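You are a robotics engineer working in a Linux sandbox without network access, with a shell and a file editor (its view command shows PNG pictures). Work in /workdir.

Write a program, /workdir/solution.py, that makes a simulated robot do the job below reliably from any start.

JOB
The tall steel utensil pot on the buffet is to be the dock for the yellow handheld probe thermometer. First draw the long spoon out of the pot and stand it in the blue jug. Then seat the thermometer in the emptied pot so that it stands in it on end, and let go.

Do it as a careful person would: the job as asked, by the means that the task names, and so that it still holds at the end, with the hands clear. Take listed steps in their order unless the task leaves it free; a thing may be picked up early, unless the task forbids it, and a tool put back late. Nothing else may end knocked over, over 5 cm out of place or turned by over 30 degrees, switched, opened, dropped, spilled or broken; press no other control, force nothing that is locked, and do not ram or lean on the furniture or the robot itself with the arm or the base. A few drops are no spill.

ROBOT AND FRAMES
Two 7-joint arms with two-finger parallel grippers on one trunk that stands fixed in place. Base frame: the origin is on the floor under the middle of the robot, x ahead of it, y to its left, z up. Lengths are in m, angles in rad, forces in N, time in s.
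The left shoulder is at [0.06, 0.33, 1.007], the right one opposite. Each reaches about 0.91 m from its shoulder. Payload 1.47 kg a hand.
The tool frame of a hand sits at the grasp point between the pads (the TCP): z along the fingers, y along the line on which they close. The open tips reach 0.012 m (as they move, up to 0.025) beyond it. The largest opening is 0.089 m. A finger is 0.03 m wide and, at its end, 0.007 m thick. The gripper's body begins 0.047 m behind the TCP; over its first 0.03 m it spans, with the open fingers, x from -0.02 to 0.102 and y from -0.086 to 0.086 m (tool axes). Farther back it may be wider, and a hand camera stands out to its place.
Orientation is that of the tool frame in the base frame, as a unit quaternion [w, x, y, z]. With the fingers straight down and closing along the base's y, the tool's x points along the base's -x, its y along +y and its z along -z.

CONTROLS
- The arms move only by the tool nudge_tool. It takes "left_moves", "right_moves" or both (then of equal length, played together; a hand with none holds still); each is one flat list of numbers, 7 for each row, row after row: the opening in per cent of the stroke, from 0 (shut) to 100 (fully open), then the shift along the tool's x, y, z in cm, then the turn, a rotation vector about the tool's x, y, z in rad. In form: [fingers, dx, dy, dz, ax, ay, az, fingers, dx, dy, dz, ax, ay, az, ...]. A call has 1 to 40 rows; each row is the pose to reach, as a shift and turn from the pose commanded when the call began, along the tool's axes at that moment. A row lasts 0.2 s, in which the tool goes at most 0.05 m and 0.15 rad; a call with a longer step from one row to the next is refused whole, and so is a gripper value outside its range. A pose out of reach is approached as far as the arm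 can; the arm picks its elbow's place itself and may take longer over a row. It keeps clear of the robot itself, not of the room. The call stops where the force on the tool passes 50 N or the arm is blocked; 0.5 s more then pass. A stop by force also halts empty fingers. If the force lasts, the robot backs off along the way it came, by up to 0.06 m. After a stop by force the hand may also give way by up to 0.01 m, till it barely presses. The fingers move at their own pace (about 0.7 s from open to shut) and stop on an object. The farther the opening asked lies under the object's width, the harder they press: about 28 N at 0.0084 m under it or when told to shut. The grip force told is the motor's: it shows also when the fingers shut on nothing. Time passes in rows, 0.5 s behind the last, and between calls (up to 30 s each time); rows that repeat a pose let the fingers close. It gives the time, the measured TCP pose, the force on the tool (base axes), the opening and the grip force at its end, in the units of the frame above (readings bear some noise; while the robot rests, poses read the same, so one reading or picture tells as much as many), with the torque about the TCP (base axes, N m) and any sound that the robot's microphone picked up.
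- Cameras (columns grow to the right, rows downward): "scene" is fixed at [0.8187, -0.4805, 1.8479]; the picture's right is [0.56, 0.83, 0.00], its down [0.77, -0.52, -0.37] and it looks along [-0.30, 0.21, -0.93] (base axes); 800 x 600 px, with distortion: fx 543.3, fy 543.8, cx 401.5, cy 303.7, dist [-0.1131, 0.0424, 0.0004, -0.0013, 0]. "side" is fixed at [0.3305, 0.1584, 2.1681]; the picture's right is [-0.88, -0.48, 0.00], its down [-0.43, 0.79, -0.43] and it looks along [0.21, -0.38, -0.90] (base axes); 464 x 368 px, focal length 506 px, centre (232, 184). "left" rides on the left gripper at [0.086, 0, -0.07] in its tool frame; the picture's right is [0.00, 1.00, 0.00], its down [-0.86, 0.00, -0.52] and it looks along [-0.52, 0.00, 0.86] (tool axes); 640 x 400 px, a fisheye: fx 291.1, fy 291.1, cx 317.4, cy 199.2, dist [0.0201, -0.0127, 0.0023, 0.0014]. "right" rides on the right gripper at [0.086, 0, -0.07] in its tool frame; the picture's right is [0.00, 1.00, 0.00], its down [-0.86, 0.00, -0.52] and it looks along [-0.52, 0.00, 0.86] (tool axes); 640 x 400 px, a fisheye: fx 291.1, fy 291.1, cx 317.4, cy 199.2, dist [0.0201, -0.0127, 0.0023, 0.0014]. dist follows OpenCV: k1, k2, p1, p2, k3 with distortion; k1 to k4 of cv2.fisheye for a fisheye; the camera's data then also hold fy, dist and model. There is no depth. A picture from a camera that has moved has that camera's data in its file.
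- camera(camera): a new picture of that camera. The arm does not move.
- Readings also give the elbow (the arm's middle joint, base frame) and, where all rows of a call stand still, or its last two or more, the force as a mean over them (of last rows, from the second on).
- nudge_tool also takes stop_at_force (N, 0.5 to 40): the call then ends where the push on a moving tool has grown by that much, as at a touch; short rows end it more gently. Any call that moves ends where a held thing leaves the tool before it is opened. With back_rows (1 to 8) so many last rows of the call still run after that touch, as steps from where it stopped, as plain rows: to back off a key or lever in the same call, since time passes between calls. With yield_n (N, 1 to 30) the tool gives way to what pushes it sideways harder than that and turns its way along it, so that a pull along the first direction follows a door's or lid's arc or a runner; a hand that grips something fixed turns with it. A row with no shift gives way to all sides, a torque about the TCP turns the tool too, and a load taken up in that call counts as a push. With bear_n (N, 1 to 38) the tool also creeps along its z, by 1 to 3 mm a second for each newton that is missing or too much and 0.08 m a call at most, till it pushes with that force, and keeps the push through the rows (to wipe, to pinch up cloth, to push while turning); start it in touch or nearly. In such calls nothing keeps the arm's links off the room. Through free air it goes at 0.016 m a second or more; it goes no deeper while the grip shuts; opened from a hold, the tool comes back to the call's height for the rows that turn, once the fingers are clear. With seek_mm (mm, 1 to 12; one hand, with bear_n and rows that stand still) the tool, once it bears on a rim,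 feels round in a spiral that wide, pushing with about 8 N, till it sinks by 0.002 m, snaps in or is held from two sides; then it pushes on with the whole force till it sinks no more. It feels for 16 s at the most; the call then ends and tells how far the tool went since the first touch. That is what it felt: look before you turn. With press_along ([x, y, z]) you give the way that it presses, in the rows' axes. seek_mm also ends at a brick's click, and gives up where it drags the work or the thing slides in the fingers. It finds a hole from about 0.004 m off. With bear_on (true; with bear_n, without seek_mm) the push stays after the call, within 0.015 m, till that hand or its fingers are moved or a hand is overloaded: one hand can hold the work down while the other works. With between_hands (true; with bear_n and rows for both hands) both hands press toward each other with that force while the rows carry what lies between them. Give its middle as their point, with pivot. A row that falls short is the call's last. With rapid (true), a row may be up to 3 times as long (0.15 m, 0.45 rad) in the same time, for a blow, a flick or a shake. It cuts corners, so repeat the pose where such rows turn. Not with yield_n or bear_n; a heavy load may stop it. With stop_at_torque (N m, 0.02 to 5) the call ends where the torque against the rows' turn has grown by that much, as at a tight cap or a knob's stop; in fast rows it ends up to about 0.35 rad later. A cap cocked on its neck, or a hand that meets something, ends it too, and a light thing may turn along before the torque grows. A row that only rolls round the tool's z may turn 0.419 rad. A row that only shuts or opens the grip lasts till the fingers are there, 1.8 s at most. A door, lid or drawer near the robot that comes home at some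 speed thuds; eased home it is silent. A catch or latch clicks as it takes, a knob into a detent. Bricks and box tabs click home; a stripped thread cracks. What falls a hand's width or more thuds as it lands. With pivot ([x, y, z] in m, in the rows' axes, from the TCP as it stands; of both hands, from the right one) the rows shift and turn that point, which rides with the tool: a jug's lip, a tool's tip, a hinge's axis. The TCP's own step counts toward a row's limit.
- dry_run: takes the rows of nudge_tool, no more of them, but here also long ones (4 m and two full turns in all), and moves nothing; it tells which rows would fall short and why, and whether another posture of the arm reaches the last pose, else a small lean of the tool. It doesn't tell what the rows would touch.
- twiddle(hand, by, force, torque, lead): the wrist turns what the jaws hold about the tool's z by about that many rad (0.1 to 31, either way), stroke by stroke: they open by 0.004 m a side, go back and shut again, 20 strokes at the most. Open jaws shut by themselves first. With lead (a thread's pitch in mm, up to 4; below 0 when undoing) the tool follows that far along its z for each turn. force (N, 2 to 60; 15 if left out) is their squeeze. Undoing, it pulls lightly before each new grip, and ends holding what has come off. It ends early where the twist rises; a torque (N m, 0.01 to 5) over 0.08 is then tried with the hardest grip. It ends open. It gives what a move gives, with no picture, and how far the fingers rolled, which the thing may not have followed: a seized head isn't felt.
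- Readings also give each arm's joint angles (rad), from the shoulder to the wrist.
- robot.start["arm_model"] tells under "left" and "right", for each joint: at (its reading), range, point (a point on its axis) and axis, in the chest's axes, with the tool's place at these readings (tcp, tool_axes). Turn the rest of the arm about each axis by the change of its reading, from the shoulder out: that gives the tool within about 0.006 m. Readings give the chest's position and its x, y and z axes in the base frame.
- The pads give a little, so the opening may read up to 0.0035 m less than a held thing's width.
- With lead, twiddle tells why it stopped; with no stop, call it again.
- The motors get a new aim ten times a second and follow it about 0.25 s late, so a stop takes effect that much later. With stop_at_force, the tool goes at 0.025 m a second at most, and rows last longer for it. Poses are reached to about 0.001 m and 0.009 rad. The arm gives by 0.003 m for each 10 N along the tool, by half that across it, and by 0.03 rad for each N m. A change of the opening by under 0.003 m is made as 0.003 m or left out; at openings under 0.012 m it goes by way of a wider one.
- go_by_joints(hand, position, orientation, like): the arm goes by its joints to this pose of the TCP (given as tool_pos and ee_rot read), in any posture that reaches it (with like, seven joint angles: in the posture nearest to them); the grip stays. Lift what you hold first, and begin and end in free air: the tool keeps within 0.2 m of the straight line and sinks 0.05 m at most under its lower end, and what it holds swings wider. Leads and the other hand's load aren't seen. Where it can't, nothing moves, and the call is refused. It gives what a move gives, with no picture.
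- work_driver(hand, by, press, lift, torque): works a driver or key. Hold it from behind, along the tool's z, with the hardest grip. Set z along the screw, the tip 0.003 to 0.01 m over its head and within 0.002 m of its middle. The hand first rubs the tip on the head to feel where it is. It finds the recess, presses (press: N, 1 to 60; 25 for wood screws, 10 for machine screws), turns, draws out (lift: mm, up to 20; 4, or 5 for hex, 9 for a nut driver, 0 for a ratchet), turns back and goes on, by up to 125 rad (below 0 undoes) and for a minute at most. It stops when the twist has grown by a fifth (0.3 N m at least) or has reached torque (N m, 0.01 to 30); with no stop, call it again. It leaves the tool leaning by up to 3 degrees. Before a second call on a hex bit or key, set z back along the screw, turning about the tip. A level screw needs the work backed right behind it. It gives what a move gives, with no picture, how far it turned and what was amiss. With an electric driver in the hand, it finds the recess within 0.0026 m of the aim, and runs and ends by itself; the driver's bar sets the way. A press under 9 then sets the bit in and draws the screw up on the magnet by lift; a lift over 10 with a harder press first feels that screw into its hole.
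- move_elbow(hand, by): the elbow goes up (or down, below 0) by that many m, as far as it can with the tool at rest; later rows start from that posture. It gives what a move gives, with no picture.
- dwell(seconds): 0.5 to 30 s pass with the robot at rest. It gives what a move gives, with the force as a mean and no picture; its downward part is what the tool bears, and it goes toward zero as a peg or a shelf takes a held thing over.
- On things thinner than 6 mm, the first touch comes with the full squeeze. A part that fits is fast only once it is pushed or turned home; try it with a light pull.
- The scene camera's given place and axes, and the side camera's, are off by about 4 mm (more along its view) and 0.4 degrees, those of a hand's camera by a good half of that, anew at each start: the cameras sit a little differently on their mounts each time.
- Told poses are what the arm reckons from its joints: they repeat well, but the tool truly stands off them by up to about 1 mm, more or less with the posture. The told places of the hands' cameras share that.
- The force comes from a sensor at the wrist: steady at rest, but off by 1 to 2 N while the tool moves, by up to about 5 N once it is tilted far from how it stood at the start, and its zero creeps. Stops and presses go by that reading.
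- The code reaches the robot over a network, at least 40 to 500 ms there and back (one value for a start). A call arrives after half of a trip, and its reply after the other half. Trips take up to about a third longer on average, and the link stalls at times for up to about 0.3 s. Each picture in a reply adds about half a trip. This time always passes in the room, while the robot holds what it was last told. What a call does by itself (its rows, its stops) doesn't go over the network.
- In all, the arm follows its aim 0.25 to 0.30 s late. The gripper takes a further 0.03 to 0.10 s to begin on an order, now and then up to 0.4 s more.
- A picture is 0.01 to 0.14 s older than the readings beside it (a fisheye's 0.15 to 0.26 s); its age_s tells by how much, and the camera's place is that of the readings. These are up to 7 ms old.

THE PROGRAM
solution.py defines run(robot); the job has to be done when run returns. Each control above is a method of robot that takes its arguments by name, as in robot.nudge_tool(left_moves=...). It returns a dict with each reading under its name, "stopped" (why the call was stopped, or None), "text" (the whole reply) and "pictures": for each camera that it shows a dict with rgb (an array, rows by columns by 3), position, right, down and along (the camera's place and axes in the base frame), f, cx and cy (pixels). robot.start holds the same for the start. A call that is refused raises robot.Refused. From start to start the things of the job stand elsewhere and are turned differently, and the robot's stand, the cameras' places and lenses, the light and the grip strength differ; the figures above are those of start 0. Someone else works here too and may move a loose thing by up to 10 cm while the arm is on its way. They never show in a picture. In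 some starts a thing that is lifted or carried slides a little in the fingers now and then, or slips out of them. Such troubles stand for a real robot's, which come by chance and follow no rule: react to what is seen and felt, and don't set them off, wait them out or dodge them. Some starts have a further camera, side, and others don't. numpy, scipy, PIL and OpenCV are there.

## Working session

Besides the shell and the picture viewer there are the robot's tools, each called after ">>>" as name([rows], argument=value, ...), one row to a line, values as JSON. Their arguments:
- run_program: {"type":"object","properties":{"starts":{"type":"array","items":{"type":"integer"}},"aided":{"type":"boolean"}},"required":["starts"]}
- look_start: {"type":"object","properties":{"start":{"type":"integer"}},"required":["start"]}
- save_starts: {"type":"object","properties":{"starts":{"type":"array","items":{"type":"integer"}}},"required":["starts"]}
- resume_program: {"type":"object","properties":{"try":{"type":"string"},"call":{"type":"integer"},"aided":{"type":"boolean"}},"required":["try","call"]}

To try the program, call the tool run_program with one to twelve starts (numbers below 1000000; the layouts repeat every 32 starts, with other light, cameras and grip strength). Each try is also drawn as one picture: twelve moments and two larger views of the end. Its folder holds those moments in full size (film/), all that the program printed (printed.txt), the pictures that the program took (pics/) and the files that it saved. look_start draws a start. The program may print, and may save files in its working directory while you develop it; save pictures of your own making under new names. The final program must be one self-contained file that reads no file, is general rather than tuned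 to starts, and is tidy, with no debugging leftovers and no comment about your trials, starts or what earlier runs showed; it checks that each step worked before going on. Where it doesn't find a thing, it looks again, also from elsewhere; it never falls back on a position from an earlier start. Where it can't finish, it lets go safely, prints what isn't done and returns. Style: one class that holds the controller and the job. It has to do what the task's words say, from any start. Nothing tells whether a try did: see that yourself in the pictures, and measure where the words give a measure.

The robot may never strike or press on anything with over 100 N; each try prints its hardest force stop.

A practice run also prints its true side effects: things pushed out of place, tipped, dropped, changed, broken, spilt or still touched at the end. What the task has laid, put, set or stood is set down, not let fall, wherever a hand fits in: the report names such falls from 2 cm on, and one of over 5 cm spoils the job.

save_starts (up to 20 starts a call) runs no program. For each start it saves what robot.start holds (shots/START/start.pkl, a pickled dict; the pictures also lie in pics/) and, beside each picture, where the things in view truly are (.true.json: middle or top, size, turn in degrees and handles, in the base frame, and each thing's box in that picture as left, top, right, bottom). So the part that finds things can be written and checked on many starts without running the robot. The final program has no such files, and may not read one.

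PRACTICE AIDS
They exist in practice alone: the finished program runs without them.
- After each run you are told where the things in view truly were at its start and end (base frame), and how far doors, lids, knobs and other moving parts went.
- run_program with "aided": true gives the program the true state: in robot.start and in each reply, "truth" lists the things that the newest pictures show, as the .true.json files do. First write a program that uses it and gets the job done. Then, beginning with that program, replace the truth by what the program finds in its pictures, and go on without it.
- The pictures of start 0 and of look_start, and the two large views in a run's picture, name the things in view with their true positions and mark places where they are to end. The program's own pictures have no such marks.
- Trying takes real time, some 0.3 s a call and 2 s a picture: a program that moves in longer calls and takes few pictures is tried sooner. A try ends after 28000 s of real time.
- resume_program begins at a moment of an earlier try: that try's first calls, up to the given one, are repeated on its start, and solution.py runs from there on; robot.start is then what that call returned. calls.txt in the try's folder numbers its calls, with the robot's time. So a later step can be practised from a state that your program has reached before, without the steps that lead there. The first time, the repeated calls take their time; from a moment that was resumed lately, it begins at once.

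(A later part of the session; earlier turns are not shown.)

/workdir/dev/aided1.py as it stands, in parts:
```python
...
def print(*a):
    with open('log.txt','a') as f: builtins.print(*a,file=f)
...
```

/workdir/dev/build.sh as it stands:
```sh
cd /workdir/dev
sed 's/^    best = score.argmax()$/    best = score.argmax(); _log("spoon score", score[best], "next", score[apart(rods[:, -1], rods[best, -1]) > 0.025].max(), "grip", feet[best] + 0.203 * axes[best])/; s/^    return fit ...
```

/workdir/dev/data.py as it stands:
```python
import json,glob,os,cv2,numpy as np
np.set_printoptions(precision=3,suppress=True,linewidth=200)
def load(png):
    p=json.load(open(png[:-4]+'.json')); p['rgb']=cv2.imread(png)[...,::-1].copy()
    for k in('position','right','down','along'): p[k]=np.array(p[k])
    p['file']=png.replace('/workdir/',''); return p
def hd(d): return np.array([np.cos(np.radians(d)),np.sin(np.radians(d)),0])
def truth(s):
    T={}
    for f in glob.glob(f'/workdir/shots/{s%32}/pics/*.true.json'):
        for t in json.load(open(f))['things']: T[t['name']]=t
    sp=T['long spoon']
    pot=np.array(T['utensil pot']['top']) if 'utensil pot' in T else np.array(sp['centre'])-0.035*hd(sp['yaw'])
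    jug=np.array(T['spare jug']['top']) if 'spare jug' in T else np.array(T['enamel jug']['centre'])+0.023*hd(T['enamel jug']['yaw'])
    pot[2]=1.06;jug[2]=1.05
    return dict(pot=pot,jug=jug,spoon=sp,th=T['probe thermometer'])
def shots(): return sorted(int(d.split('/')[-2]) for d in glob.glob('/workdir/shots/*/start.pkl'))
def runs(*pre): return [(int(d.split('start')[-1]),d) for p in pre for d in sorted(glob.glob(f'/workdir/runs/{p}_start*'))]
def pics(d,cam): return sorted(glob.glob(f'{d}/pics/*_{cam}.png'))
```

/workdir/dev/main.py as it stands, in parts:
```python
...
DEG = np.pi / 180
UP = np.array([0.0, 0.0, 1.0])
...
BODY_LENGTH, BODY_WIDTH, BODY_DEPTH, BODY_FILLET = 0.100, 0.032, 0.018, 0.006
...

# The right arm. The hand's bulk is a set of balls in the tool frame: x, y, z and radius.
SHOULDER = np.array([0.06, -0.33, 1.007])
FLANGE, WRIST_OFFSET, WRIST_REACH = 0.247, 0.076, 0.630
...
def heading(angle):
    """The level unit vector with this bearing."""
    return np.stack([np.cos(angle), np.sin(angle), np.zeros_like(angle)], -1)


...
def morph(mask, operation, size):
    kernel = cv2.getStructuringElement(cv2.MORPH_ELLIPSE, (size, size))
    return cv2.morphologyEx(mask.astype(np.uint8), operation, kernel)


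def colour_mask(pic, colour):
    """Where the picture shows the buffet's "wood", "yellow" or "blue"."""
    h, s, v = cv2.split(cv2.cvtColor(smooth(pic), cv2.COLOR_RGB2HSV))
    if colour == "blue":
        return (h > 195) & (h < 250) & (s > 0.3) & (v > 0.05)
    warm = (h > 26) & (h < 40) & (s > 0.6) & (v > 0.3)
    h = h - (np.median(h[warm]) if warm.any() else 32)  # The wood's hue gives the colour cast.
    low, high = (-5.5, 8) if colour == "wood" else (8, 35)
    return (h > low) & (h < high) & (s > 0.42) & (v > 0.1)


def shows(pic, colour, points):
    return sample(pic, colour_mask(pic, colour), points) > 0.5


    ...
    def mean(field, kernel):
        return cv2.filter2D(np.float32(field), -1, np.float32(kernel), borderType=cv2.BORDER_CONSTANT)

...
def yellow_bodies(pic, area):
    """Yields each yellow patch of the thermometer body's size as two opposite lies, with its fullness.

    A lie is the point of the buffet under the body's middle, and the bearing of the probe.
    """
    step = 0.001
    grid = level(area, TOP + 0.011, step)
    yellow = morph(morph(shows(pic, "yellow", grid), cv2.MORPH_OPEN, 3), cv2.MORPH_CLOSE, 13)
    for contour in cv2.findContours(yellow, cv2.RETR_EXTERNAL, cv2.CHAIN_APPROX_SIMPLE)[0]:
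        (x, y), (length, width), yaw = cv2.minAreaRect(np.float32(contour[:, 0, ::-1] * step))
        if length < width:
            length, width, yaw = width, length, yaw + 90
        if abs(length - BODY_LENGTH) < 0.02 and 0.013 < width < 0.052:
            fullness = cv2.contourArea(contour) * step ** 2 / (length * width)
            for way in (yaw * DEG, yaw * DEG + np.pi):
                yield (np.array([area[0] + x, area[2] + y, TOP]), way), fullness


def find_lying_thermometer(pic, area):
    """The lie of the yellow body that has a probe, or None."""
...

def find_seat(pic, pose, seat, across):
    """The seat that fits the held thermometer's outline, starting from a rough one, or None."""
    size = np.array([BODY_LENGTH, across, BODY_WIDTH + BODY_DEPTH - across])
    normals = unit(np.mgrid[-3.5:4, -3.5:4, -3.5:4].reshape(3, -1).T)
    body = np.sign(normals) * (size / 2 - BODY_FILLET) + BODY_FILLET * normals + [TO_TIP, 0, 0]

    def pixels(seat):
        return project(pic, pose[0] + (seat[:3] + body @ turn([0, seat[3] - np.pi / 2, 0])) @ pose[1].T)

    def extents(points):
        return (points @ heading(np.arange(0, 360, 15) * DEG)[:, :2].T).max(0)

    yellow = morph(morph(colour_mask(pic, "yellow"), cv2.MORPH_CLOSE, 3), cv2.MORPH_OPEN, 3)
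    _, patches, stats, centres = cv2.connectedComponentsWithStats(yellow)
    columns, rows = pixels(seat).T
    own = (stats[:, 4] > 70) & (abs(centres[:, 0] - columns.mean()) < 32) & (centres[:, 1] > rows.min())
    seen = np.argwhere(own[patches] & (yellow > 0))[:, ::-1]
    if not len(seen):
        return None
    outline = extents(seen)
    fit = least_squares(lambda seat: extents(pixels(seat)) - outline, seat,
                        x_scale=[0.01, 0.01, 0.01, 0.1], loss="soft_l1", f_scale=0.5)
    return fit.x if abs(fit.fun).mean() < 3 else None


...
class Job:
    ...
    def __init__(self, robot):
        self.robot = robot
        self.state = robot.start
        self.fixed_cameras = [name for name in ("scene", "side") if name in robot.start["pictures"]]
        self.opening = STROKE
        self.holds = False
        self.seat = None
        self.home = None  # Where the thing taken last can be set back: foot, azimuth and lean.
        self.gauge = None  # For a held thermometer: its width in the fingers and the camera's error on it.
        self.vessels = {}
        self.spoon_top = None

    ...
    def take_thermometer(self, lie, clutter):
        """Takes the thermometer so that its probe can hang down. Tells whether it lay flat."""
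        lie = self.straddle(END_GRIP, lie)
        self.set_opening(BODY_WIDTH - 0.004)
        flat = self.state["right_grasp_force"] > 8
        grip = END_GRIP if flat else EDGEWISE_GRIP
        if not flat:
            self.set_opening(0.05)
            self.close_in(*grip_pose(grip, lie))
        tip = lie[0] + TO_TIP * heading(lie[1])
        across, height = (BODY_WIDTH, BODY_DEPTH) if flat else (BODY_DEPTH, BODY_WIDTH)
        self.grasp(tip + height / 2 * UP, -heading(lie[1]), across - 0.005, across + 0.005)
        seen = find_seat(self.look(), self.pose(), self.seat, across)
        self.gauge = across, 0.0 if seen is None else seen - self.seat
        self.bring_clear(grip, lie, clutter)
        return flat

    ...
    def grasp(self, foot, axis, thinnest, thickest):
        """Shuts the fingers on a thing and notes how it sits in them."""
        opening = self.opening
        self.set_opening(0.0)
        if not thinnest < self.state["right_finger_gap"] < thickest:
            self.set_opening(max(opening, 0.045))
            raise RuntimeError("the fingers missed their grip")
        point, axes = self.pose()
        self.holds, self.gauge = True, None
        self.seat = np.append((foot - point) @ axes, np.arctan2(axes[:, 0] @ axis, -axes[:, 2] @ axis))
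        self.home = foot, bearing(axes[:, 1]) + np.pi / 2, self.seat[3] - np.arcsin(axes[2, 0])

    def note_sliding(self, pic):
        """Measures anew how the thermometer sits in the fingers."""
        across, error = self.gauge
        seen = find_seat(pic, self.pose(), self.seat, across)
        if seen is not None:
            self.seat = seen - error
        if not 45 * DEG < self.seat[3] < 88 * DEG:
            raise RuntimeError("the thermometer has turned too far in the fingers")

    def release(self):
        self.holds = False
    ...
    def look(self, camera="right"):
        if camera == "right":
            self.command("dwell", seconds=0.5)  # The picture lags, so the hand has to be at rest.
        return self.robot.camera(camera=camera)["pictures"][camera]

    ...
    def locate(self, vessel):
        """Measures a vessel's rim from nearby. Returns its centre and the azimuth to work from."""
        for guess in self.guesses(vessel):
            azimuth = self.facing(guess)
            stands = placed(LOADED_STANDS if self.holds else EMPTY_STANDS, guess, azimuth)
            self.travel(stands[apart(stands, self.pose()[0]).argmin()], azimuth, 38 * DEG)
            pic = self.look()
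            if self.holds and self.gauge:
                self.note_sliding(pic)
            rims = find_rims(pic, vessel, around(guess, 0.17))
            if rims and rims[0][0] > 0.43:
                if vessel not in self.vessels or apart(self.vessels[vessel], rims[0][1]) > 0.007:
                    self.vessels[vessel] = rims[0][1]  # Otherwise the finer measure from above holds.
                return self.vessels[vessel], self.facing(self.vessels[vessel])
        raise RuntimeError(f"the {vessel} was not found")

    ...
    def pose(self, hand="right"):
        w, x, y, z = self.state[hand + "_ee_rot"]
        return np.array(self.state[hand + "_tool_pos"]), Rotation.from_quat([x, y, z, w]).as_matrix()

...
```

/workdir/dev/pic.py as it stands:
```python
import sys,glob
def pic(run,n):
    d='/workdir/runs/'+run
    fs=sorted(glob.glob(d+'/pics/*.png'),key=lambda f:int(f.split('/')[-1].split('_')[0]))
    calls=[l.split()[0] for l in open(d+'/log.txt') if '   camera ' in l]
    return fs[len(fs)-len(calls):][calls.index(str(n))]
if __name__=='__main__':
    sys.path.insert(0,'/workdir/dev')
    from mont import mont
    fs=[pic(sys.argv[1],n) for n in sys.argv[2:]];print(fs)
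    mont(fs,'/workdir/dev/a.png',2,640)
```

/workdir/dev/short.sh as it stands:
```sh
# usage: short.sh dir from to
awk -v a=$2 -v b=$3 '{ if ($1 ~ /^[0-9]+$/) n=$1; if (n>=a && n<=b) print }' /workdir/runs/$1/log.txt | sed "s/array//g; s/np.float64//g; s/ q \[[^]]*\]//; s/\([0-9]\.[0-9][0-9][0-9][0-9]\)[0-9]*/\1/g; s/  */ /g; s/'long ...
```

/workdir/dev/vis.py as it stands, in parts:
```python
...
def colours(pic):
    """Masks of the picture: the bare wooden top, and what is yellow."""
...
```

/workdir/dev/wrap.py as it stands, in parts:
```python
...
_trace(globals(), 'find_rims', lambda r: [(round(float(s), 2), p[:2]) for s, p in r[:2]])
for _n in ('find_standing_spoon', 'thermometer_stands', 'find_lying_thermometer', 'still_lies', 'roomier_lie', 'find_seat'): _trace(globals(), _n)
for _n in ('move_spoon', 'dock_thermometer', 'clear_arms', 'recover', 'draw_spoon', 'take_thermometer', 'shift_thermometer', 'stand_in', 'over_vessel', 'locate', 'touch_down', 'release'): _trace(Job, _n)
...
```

View /workdir/dev/a.png

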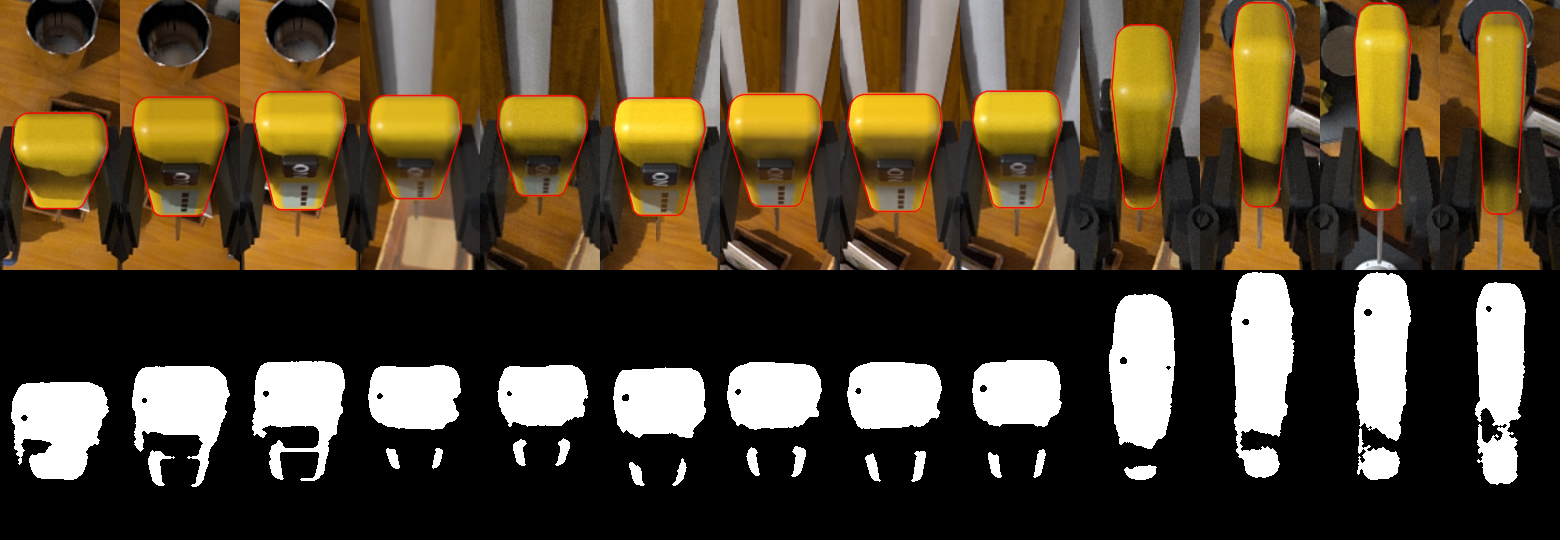

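```bash
cd /workdir; sh dev/short.sh 024_start12 72 92 260; python3 dev/pic.py 024_start12 81 84
```

```text
72 go_by t 99.2 [0.3754, -0.4976, 1.2352] F [0.2, -0.1, 0.1] gap 0.0887 0.1 
74 camera right [(S, [0.552, -0.084, 1.021], 45.0, 10), (T, [0.444, -0.328, 0.909], 64.0, 0)]
75 go_by t 102.0 [0.3924, -0.3787, 1.2348] F [-0.3, -0.1, 0.1] gap 0.0887 0.1 
77 camera right [(S, [0.552, -0.084, 1.021], 45.0, 10), (T, [0.444, -0.328, 0.909], 64.0, 0)]
< find_lying_thermometer [] (([ 0.4207, -0.3848, 0.9 ]), 1.1164)
< survey_thermometer [] ((([ 0.4207, -0.3848, 0.9 ]), 1.1164), 'room', (0.0), (0.302))
> take_thermometer []
78 go_by t 106.4 [0.4095, -0.408, 1.235] F [-0.2, -0.4, 0.3] gap 0.0887 0.1 
79 nudge t 108.1 [0.4096, -0.4072, 1.07] F [-0.7, -0.1, 0.3] gap 0.056 0.1 
81 camera right [(S, [0.552, -0.084, 1.021], 45.0, 10), (T, [0.444, -0.328, 0.909], 64.0, 0)]
82 nudge 4 t 114.1 [0.4043, -0.4056, 0.9696] F [-0.1, 0.0, 0.3] gap 0.056 0.1 
84 camera right [(S, [0.552, -0.084, 1.021], 45.0, 10), (T, [0.444, -0.328, 0.909], 64.0, 0)]
< still_lies [] True
85 nudge 4 t 117.6 [0.4033, -0.4056, 0.943] F [-0.7, 0.0, 1.6] gap 0.056 0.1 STOP stopped in row 4 (right hand): the force on the tool changed by as much as was asked; the commanded pose now lies on the row's line, as far along as the tool got 
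TROUBLE dock_thermometer the hand did not get to its grip
> recover []
86 nudge t 118.7 [0.4034, -0.4057, 0.9431] F [-0.5, 0.1, 1.6] gap 0.056 0.1 
87 nudge t 121.1 [0.4041, -0.4063, 1.2143] F [-0.1, -0.2, 0.1] gap 0.056 0.1 
> dock_thermometer []
> survey_thermometer []
88 nudge t 122.6 [0.4044, -0.4062, 1.2144] F [0.1, -0.2, 0.0] gap 0.0887 0.0 
89 go_by t 125.4 [0.4536, -0.2599, 1.3006] F [-0.1, -0.4, 0.4] gap 0.0887 0.0 
91 camera right [(S, [0.552, -0.084, 1.021], 45.0, 10), (T, [0.455, -0.409, 0.909], 60.0, 0)]
92 camera scene [(S, [0.552, -0.084, 1.021], 45.0, 10), (T, [0.455, -0.409, 0.909], 60.0, 0)]
['/workdir/runs/024_start12/pics/097_right.png', '/workdir/runs/024_start12/pics/101_right.png']
```

View /workdir/dev/a.png

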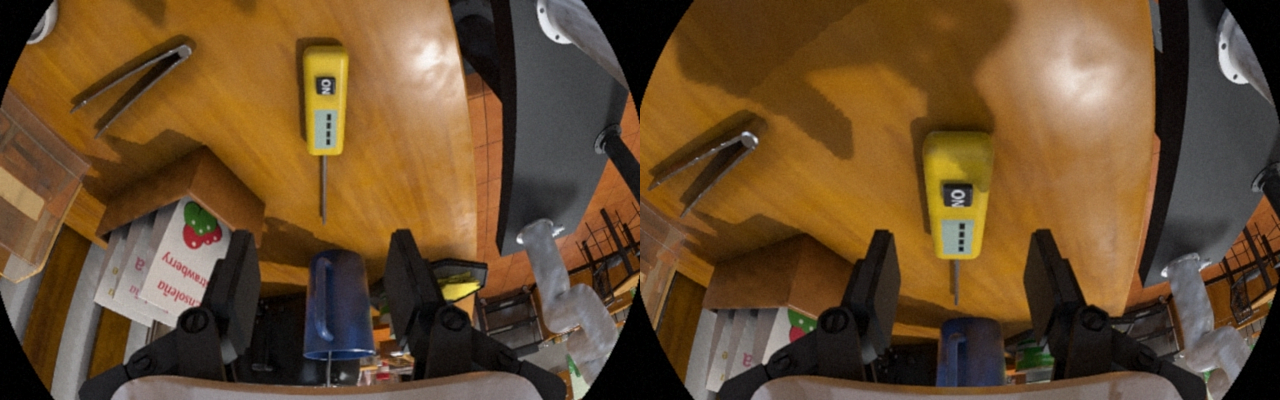

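```bash
cd /workdir/dev; cp main.py main_v24.py; python3 - <<'E'
s=open('main.py').read()
def rep(a,b):
    global s
    assert s.count(a)==1,(s.count(a),a)
    s=s.replace(a,b)
rep('''    """Where the picture shows the buffet's "wood", "yellow" or "blue"."""''','''    """Where the picture shows "blue" or one of the warm colours."""''')
rep('''    low, high = (-5.5, 8) if colour == "wood" else (8, 35)
    return (h > low) & (h < high) & (s > 0.42) & (v > 0.1)''','''    low, high, palest = WARM_COLOURS[colour]
    return (h > low) & (h < high) & (s > palest) & (v > 0.1)''')
rep('''
# The right arm. The hand''','''
# The range of hue in degrees from that of the buffet's wood, and the least saturation.
WARM_COLOURS = {"wood": (-5.5, 8, 0.42), "yellow": (8, 35, 0.42), "shaded yellow": (4.5, 35, 0.6)}

# The right arm. The hand''')
rep('''morph(morph(colour_mask(pic, "yellow"), cv2.MORPH_CLOSE, 3)''','''morph(morph(colour_mask(pic, "shaded yellow"), cv2.MORPH_CLOSE, 3)''')
rep("(stats[:, 4] > 70)","(stats[:, 4] > 50)")
rep("    return fit.x if abs(fit.fun).mean() < 3 else None","    return fit.x if abs(fit.fun).mean() < 1.5 and abs(fit.x[3] - seat[3]) < 20 * DEG else None")
rep('''        self.gauge = None  # For a held thermometer: its width in the fingers and the camera's error on it.
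''','''        self.across = None  # The width of the thermometer between the fingers.
''')
rep('''        across, height = (BODY_WIDTH, BODY_DEPTH) if flat else (BODY_DEPTH, BODY_WIDTH)
        self.grasp(tip + height / 2 * UP, -heading(lie[1]), across - 0.005, across + 0.005)
        seen = find_seat(self.look(), self.pose(), self.seat, across)
        self.gauge = across, 0.0 if seen is None else seen - self.seat
''','''        self.across, height = (BODY_WIDTH, BODY_DEPTH) if flat else (BODY_DEPTH, BODY_WIDTH)
        self.grasp(tip + height / 2 * UP, -heading(lie[1]), self.across - 0.005, self.across + 0.005)
''')
rep("        self.holds, self.gauge = True, None\n","        self.holds = True\n")
rep('''    def note_sliding(self, pic):
        """Measures anew how the thermometer sits in the fingers."""
        across, error = self.gauge
        seen = find_seat(pic, self.pose(), self.seat, across)
        if seen is not None:
            self.seat = seen - error
        if not 45 * DEG < self.seat[3] < 88 * DEG:
            raise RuntimeError("the thermometer has turned too far in the fingers")

''','')
rep('''            if self.holds and self.gauge:
                self.note_sliding(pic)
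''','''            if self.holds and self.across:  # The thermometer may have slid in the fingers.
                self.seat = refit_seat(pic, self.pose(), self.seat, self.across)
''')
rep('''def find_seat(pic, pose, seat, across):
    """The seat that fits the held thermometer's outline, starting from a rough one, or None."""''','''def refit_seat(pic, pose, seat, across):
    """The seat that fits the held thermometer's outline; the given one if the outline is unclear."""''')
rep('''    if not len(seen):
        return None''','''    if not len(seen):
        return seat''')
rep("< 20 * DEG else None","< 20 * DEG else seat")
rep('''    yellow = morph(morph(shows(pic, "yellow", grid), cv2.MORPH_OPEN, 3), cv2.MORPH_CLOSE, 13)
    for contour in cv2.findContours(yellow, cv2.RETR_EXTERNAL, cv2.CHAIN_APPROX_SIMPLE)[0]:
''','''    yellow = morph(shows(pic, "yellow", grid), cv2.MORPH_OPEN, 3)
    contours = []
    for gap in (13, 3):  # Wide gaps lie within the body, narrow ones part it from a mirror image.
        joined = morph(yellow, cv2.MORPH_CLOSE, gap)
        contours += cv2.findContours(joined, cv2.RETR_EXTERNAL, cv2.CHAIN_APPROX_SIMPLE)[0]
    for contour in contours:
''')
open('main.py','w').write(s)
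E
sed -i "s/'find_seat'/'refit_seat'/; s/, 'refit_seat')/)/" wrap.py; grep -n roomier wrap.py; sh build.sh; sh short.sh 020_start18 205 240 200 | grep -v "go_by\|nudge" | head -40
```

```text
39:for _n in ('find_standing_spoon', 'thermometer_stands', 'find_lying_thermometer', 'still_lies', 'roomier_lie'): _trace(globals(), _n)
> dock_thermometer []
> survey_thermometer []
209 camera right [(S, [0.607, -0.14, 1.02], 145.0, 11), (T, [0.452, -0.42, 0.916], 109.0, 90)]
210 camera scene [(S, [0.607, -0.14, 1.02], 145.0, 11), (T, [0.452, -0.42, 0.916], 109.0, 90)]
211 camera side [(S, [0.607, -0.14, 1.02], 145.0, 11), (T, [0.452, -0.42, 0.916], 109.0, 90)]
< find_lying_thermometer [] (([ 0.4697, -0.4811, 0.9 ]), 1.8545)
214 camera right [(S, [0.607, -0.14, 1.02], 145.0, 11), (T, [0.452, -0.42, 0.916], 109.0, 90)]
217 camera right [(S, [0.607, -0.14, 1.02], 145.0, 11), (T, [0.452, -0.42, 0.916], 109.0, 90)]
220 camera right [(S, [0.607, -0.14, 1.02], 145.0, 11), (T, [0.452, -0.42, 0.916], 109.0, 90)]
< find_lying_thermometer [] (([ 0.4691, -0.4766, 0.9 ]), 1.9010)
< survey_thermometer [] ((([ 0.4691, -0.4766, 0.9 ]), 1.9010), 'room', (0.0), (0.302))
> take_thermometer []
224 camera right [(S, [0.607, -0.14, 1.02], 145.0, 11), (T, [0.452, -0.42, 0.916], 109.0, 90)]
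227 camera right [(S, [0.607, -0.14, 1.02], 145.0, 11), (T, [0.452, -0.42, 0.916], 109.0, 90)]
< still_lies [] True
< roomier_lie [] (([ 0.4659, -0.4665, 0.9 ]), (1.6323))
< take_thermometer [] False
> stand_in ['pot']
> locate ['pot']
237 camera right [(S, [0.607, -0.14, 1.02], 145.0, 11), (T, [0.633, -0.319, 1.265], -160.0, 90)]
< find_rims ['pot'] []
240 camera right [(S, [0.607, -0.14, 1.02], 145.0, 11), (T, [0.44, -0.264, 1.26], -170.0, 90)]
```

```bash
cd /workdir/dev; ls *.py; for r in 021 022 023; do grep "camera right" ../runs/${r}_start18/log.txt | sed -n '1p;$p' | cut -c1-170; done; cat exp7.py; cat mk.sh
```

```text
aided1.py
base.py
cam.py
data.py
dbg.py
exp1.py
exp2.py
exp3.py
exp4.py
exp5.py
exp6.py
exp7.py
heldset.py
inhand.py
main.py
main_feel.py
main_v20.py
main_v24.py
mont.py
pic.py
rel.py
sets.py
summ.py
t2.py
t3.py
t4.py
t5.py
t_f.py
t_fit.py
t_fit2.py
t_fit3.py
t_fit4.py
t_fit5.py
t_fit6.py
t_g.py
t_h.py
t_hand.py
t_held.py
t_in.py
t_map.py
t_rim.py
t_sp.py
t_sp2.py
t_st.py
t_th.py
t_v.py
vis.py
wrap.py
3    camera right [('long spoon', [0.607, -0.14, 1.02], 145.0, 11), ('probe thermometer', [0.839, -0.392, 0.909], -43.0, 176)]
941    camera right [('long spoon', [0.607, -0.14, 1.02], 145.0, 11), ('probe thermometer', [0.839, -0.392, 0.909], -43.0, 176)]

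def run(robot):
    job = Job(_Proxy(robot)); job.fixed_cameras = ['scene']
    job.spoon_in_jug(); job.inspect('pot')
    print(job.persist(job.dock_thermometer)); job.persist(job.withdraw)
cd /workdir/dev; cat main.py wrap.py > ../solution.py; echo "PLAN=$2" >> ../solution.py; cat $1 >> ../solution.pygrep: ../runs/021_start18/log.txt: No such file or directory
grep: ../runs/022_start18/log.txt: No such file or directory
```

```bash
cd /workdir/dev; cat > t_lie.py <<'E'
import sys,glob,ast,numpy as np,importlib
from multiprocessing import Pool
from data import load,hd
import main,main_v24
def items(d):
    fs=sorted(glob.glob(d+'/pics/*.png'),key=lambda f:int(f.split('/')[-1].split('_')[0]))
    L=open(d+'/log.txt').read().split('\n'); cams=[];ins=False
    for l in L:
        if l.startswith('> survey'): ins=True
        elif l.startswith('> ') : ins=False
        if '   camera ' in l: cams.append((l,ins))
    if len(fs)<len(cams): fs=fs[len([f for f in fs if f.split('/')[-1].startswith('000')]):]
    else: fs=fs[len(fs)-len(cams):]
    out=[]
    for f,(l,ins) in zip(fs,cams):
        if not ins: continue
        t=[x for x in ast.literal_eval(l[l.index('['):]) if 'thermo' in x[0]]
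        if t: out.append((f,t[0]))
    return out[:14]
def one(a):
    f,t=a; pic=load(f); r=[]
    for m in (main_v24,main):
        lie=m.find_lying_thermometer(pic,m.BUFFET)
        if lie is None: r.append('-')
        else:
            e=np.linalg.norm((lie[0]+0.06*m.heading(lie[1])-t[1])[:2]); r.append('o' if e<0.02 else 'X')
    return r
if __name__=='__main__':
  with Pool(8) as p:
    for run in sys.argv[1:]:
        for d in sorted(glob.glob('/workdir/runs/%s_start*'%run)):
            I=items(d); R=p.map(one,I)
            print(d[-12:],''.join(f.split('_')[-1][1] for f,_ in I),''.join(r[0] for r in R),''.join(r[1] for r in R))
E
nproc; OMP_NUM_THREADS=1 python3 t_lie.py 023 024 020 019 017 012
```

```text
2
/023_start18 iciiiiciiiicii -oo---oo--ooo- -oo-o-oo-oooo-
s/024_start0 iciiii oo-ooo oo-ooo
/024_start12 iciiiiiciiii oo-ooo-o-ooo oo-ooo-o-ooo
/024_start17 iciiii -o-ooo -o-ooo
/024_start18 iciiiiiciiiiic -ooooo-ooooo-o -ooooo-ooooo-o
/024_start40 iciiiiiciiii oo-ooooo-ooo oo-ooooo-ooo
/024_start50 iciiii -o-ooo -o-ooo
s/020_start0 iciiii oo-ooo oo-ooo
/020_start17 iciiiiiiiiciii -oo-------oo-- -oo-------oo--
/020_start18 iciiiiiciiiiic -ooooo-ooooo-o -ooooo-ooooo-o
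/020_start33 iciiii oo-ooo oo-ooo
/020_start40 iciiiiiciiii oo-ooooo-ooo oo-ooooo-ooo
/020_start47 iciiiiiciiii o-oooooo-ooo o-oooooo-ooo
/020_start50 iciiii -o-ooo -o-ooo
/019_start18   
/019_start19 iciiii oo-ooo oo-ooo
/019_start32 iciiiiiciiii o-ooooo-oooo o-ooooo-oooo
/019_start43 iciiii oooooo oooooo
/019_start44 iciiiiiciiii oooooo--oooo oooooo--oooo
/019_start46 iciiiiiciiii -ooooooooooo -ooooooooooo
/019_start49 iciiii -o-ooo -o-ooo
/019_start70 iciiciiii ---o--ooo ---o--ooo
/017_start11 iciii o-ooo o-ooo
/017_start12 iciiii oo-ooo oo-ooo
/017_start14 iciiii --oooo --oooo
/017_start15 iciiii oo-ooo oo-ooo
/017_start35 iciiii oooooo oooooo
/017_start38 iciiiiiciiii -ooooo-ooooo -ooooo-ooooo
/017_start48 iciiiiiciiii oooooooooooo oooooooooooo
/012_start10 iciiii o-oooo o-oooo
/012_start13 iciii o-ooo o-ooo
/012_start16 iciiii oo-ooo oo-ooo
s/012_start2 iciiii o--ooo o--ooo
s/012_start3 iciiii o-oooo o-oooo
s/012_start4 iciiiiiciiii -ooooo-ooooo -ooooo-ooooo
s/012_start5 iciiii -ooooo -ooooo
s/012_start6 iciiiiiciiciii -ooooo-----X-- -ooooo-----X--
```

```bash
cd /workdir/runs; grep -H -B2 -A0 "slipped out" */log.txt | grep "STOP\|nudge" | sed 's/ q \[[^]]*\]//; s/  */ /g' | cut -c1-230; echo; grep "TROUBLE" 020_start17/log.txt | uniq -c; grep "camera right" 020_start17/log.txt | sed 's/.*probe thermometer//' | uniq -c | head -20
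```

```text
006_start0/log.txt-85 nudge t 119.0 [0.4798, -0.4717, 0.9496] F [-0.2, 0.1, -0.8] gap 0.0318 27.4 elb 1.2851 
006_start0/log.txt-86 nudge t 121.0 [0.4803, -0.472, 1.0745] F [-0.2, 0.3, -0.3] gap 0.0 22.8 elb 1.2871 STOP stopped in row 8 (right hand): the held thing left the tool; the commanded pose is now the measured one [('SOUND', 'clic
006_start0/log.txt-112 nudge t 156.0 [0.448, -0.4378, 0.9318] F [0.4, 0.0, 0.6] gap 0.0318 28.0 elb 1.304 
006_start0/log.txt-113 nudge t 161.7 [0.4159, -0.446, 0.9617] F [0.2, 0.6, 0.4] gap 0.0 22.3 elb 1.3019 STOP stopped in row 26 (right hand): the held thing left the tool; the commanded pose is now the measured one 
006_start0/log.txt-141 nudge t 198.5 [0.451, -0.4167, 0.9502] F [-0.2, 1.0, 0.0] gap 0.0318 27.4 elb 1.3022 
006_start0/log.txt-142 nudge t 200.0 [0.4516, -0.4167, 1.0217] F [-0.4, 0.9, 0.5] gap 0.0 22.6 elb 1.3032 STOP stopped in row 5 (right hand): the held thing left the tool; the commanded pose is now the measured one 
006_start0/log.txt-170 nudge t 236.2 [0.4433, -0.4097, 0.9498] F [-0.3, 0.7, 0.6] gap 0.0318 0.0 elb 1.3041 
006_start0/log.txt-171 nudge t 236.8 [0.4433, -0.4097, 0.9537] F [-0.1, 0.9, 0.2] gap 0.0141 27.9 elb 1.3039 STOP stopped in row 1 (right hand): the held thing left the tool; the commanded pose is now the measured one 
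007_start17/log.txt-85 nudge t 135.1 [0.3723, -0.4464, 0.9502] F [0.3, 1.1, -0.2] gap 0.0319 27.6 elb 1.285 
007_start17/log.txt-86 nudge t 137.3 [0.3719, -0.4457, 1.0788] F [0.4, 0.9, 0.3] gap 0.0 22.5 elb 1.278 STOP stopped in row 8 (right hand): the held thing left the tool; the commanded pose is now the measured one [('SOUND', 'click
020_start18/log.txt-117 nudge t 172.4 [0.372, -0.5093, 0.9549] F [0.3, 0.0, -0.2] gap 0.0 14.5 elb 1.301 STOP stopped in row 5 (right hand): the held thing left the tool; the commanded pose is now the measured one 
020_start18/log.txt-145 nudge t 212.7 [0.3645, -0.5119, 0.9549] F [0.4, 0.0, -1.0] gap 0.032 19.2 elb 1.301 
020_start18/log.txt-146 nudge t 214.6 [0.3642, -0.5116, 1.0555] F [0.5, 0.0, -0.5] gap 0.0 16.3 elb 1.2969 STOP stopped in row 6 (right hand): the held thing left the tool; the commanded pose is now the measured one [('SOUND', 'cl
020_start18/log.txt-174 nudge t 254.9 [0.365, -0.5132, 0.9548] F [0.2, 0.1, -0.5] gap 0.0092 2.9 elb 1.3012 STOP stopped in row 4 (right hand): the held thing left the tool; the commanded pose is now the measured one 
020_start18/log.txt-204 nudge t 302.1 [0.5257, -0.397, 1.2912] F [0.2, 0.3, 0.2] gap 0.0 14.0 elb 1.2979 STOP stopped in row 15 (right hand): the held thing left the tool; the commanded pose is now the measured one [('SOUND', 'cli
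020_start18/log.txt-272 nudge 2 t 420.6 [0.4652, -0.4643, 1.0398] F [0.3, 0.1, -0.7] gap 0.018 20.3 elb 1.2999 
020_start18/log.txt-273 nudge 2 t 428.0 [0.4659, -0.4643, 0.9704] F [0.6, 0.0, -0.2] gap 0.0 16.4 elb 1.2969 STOP stopped in row 35 (right hand): the held thing left the tool; the commanded pose is now the measured one 
024_start18/log.txt-115 nudge t 168.9 [0.3697, -0.6002, 1.084] F [0.1, 0.3, 0.4] gap 0.0 14.7 elb 1.3019 STOP stopped in row 6 (right hand): the held thing left the tool; the commanded pose is now the measured one 

      3 TROUBLE move_spoon the jug was not found
     12 TROUBLE dock_thermometer the thermometer is not to be seen in the pot
    499 ', [0.37, -0.53, 0.909], -90.0, 0)]
```

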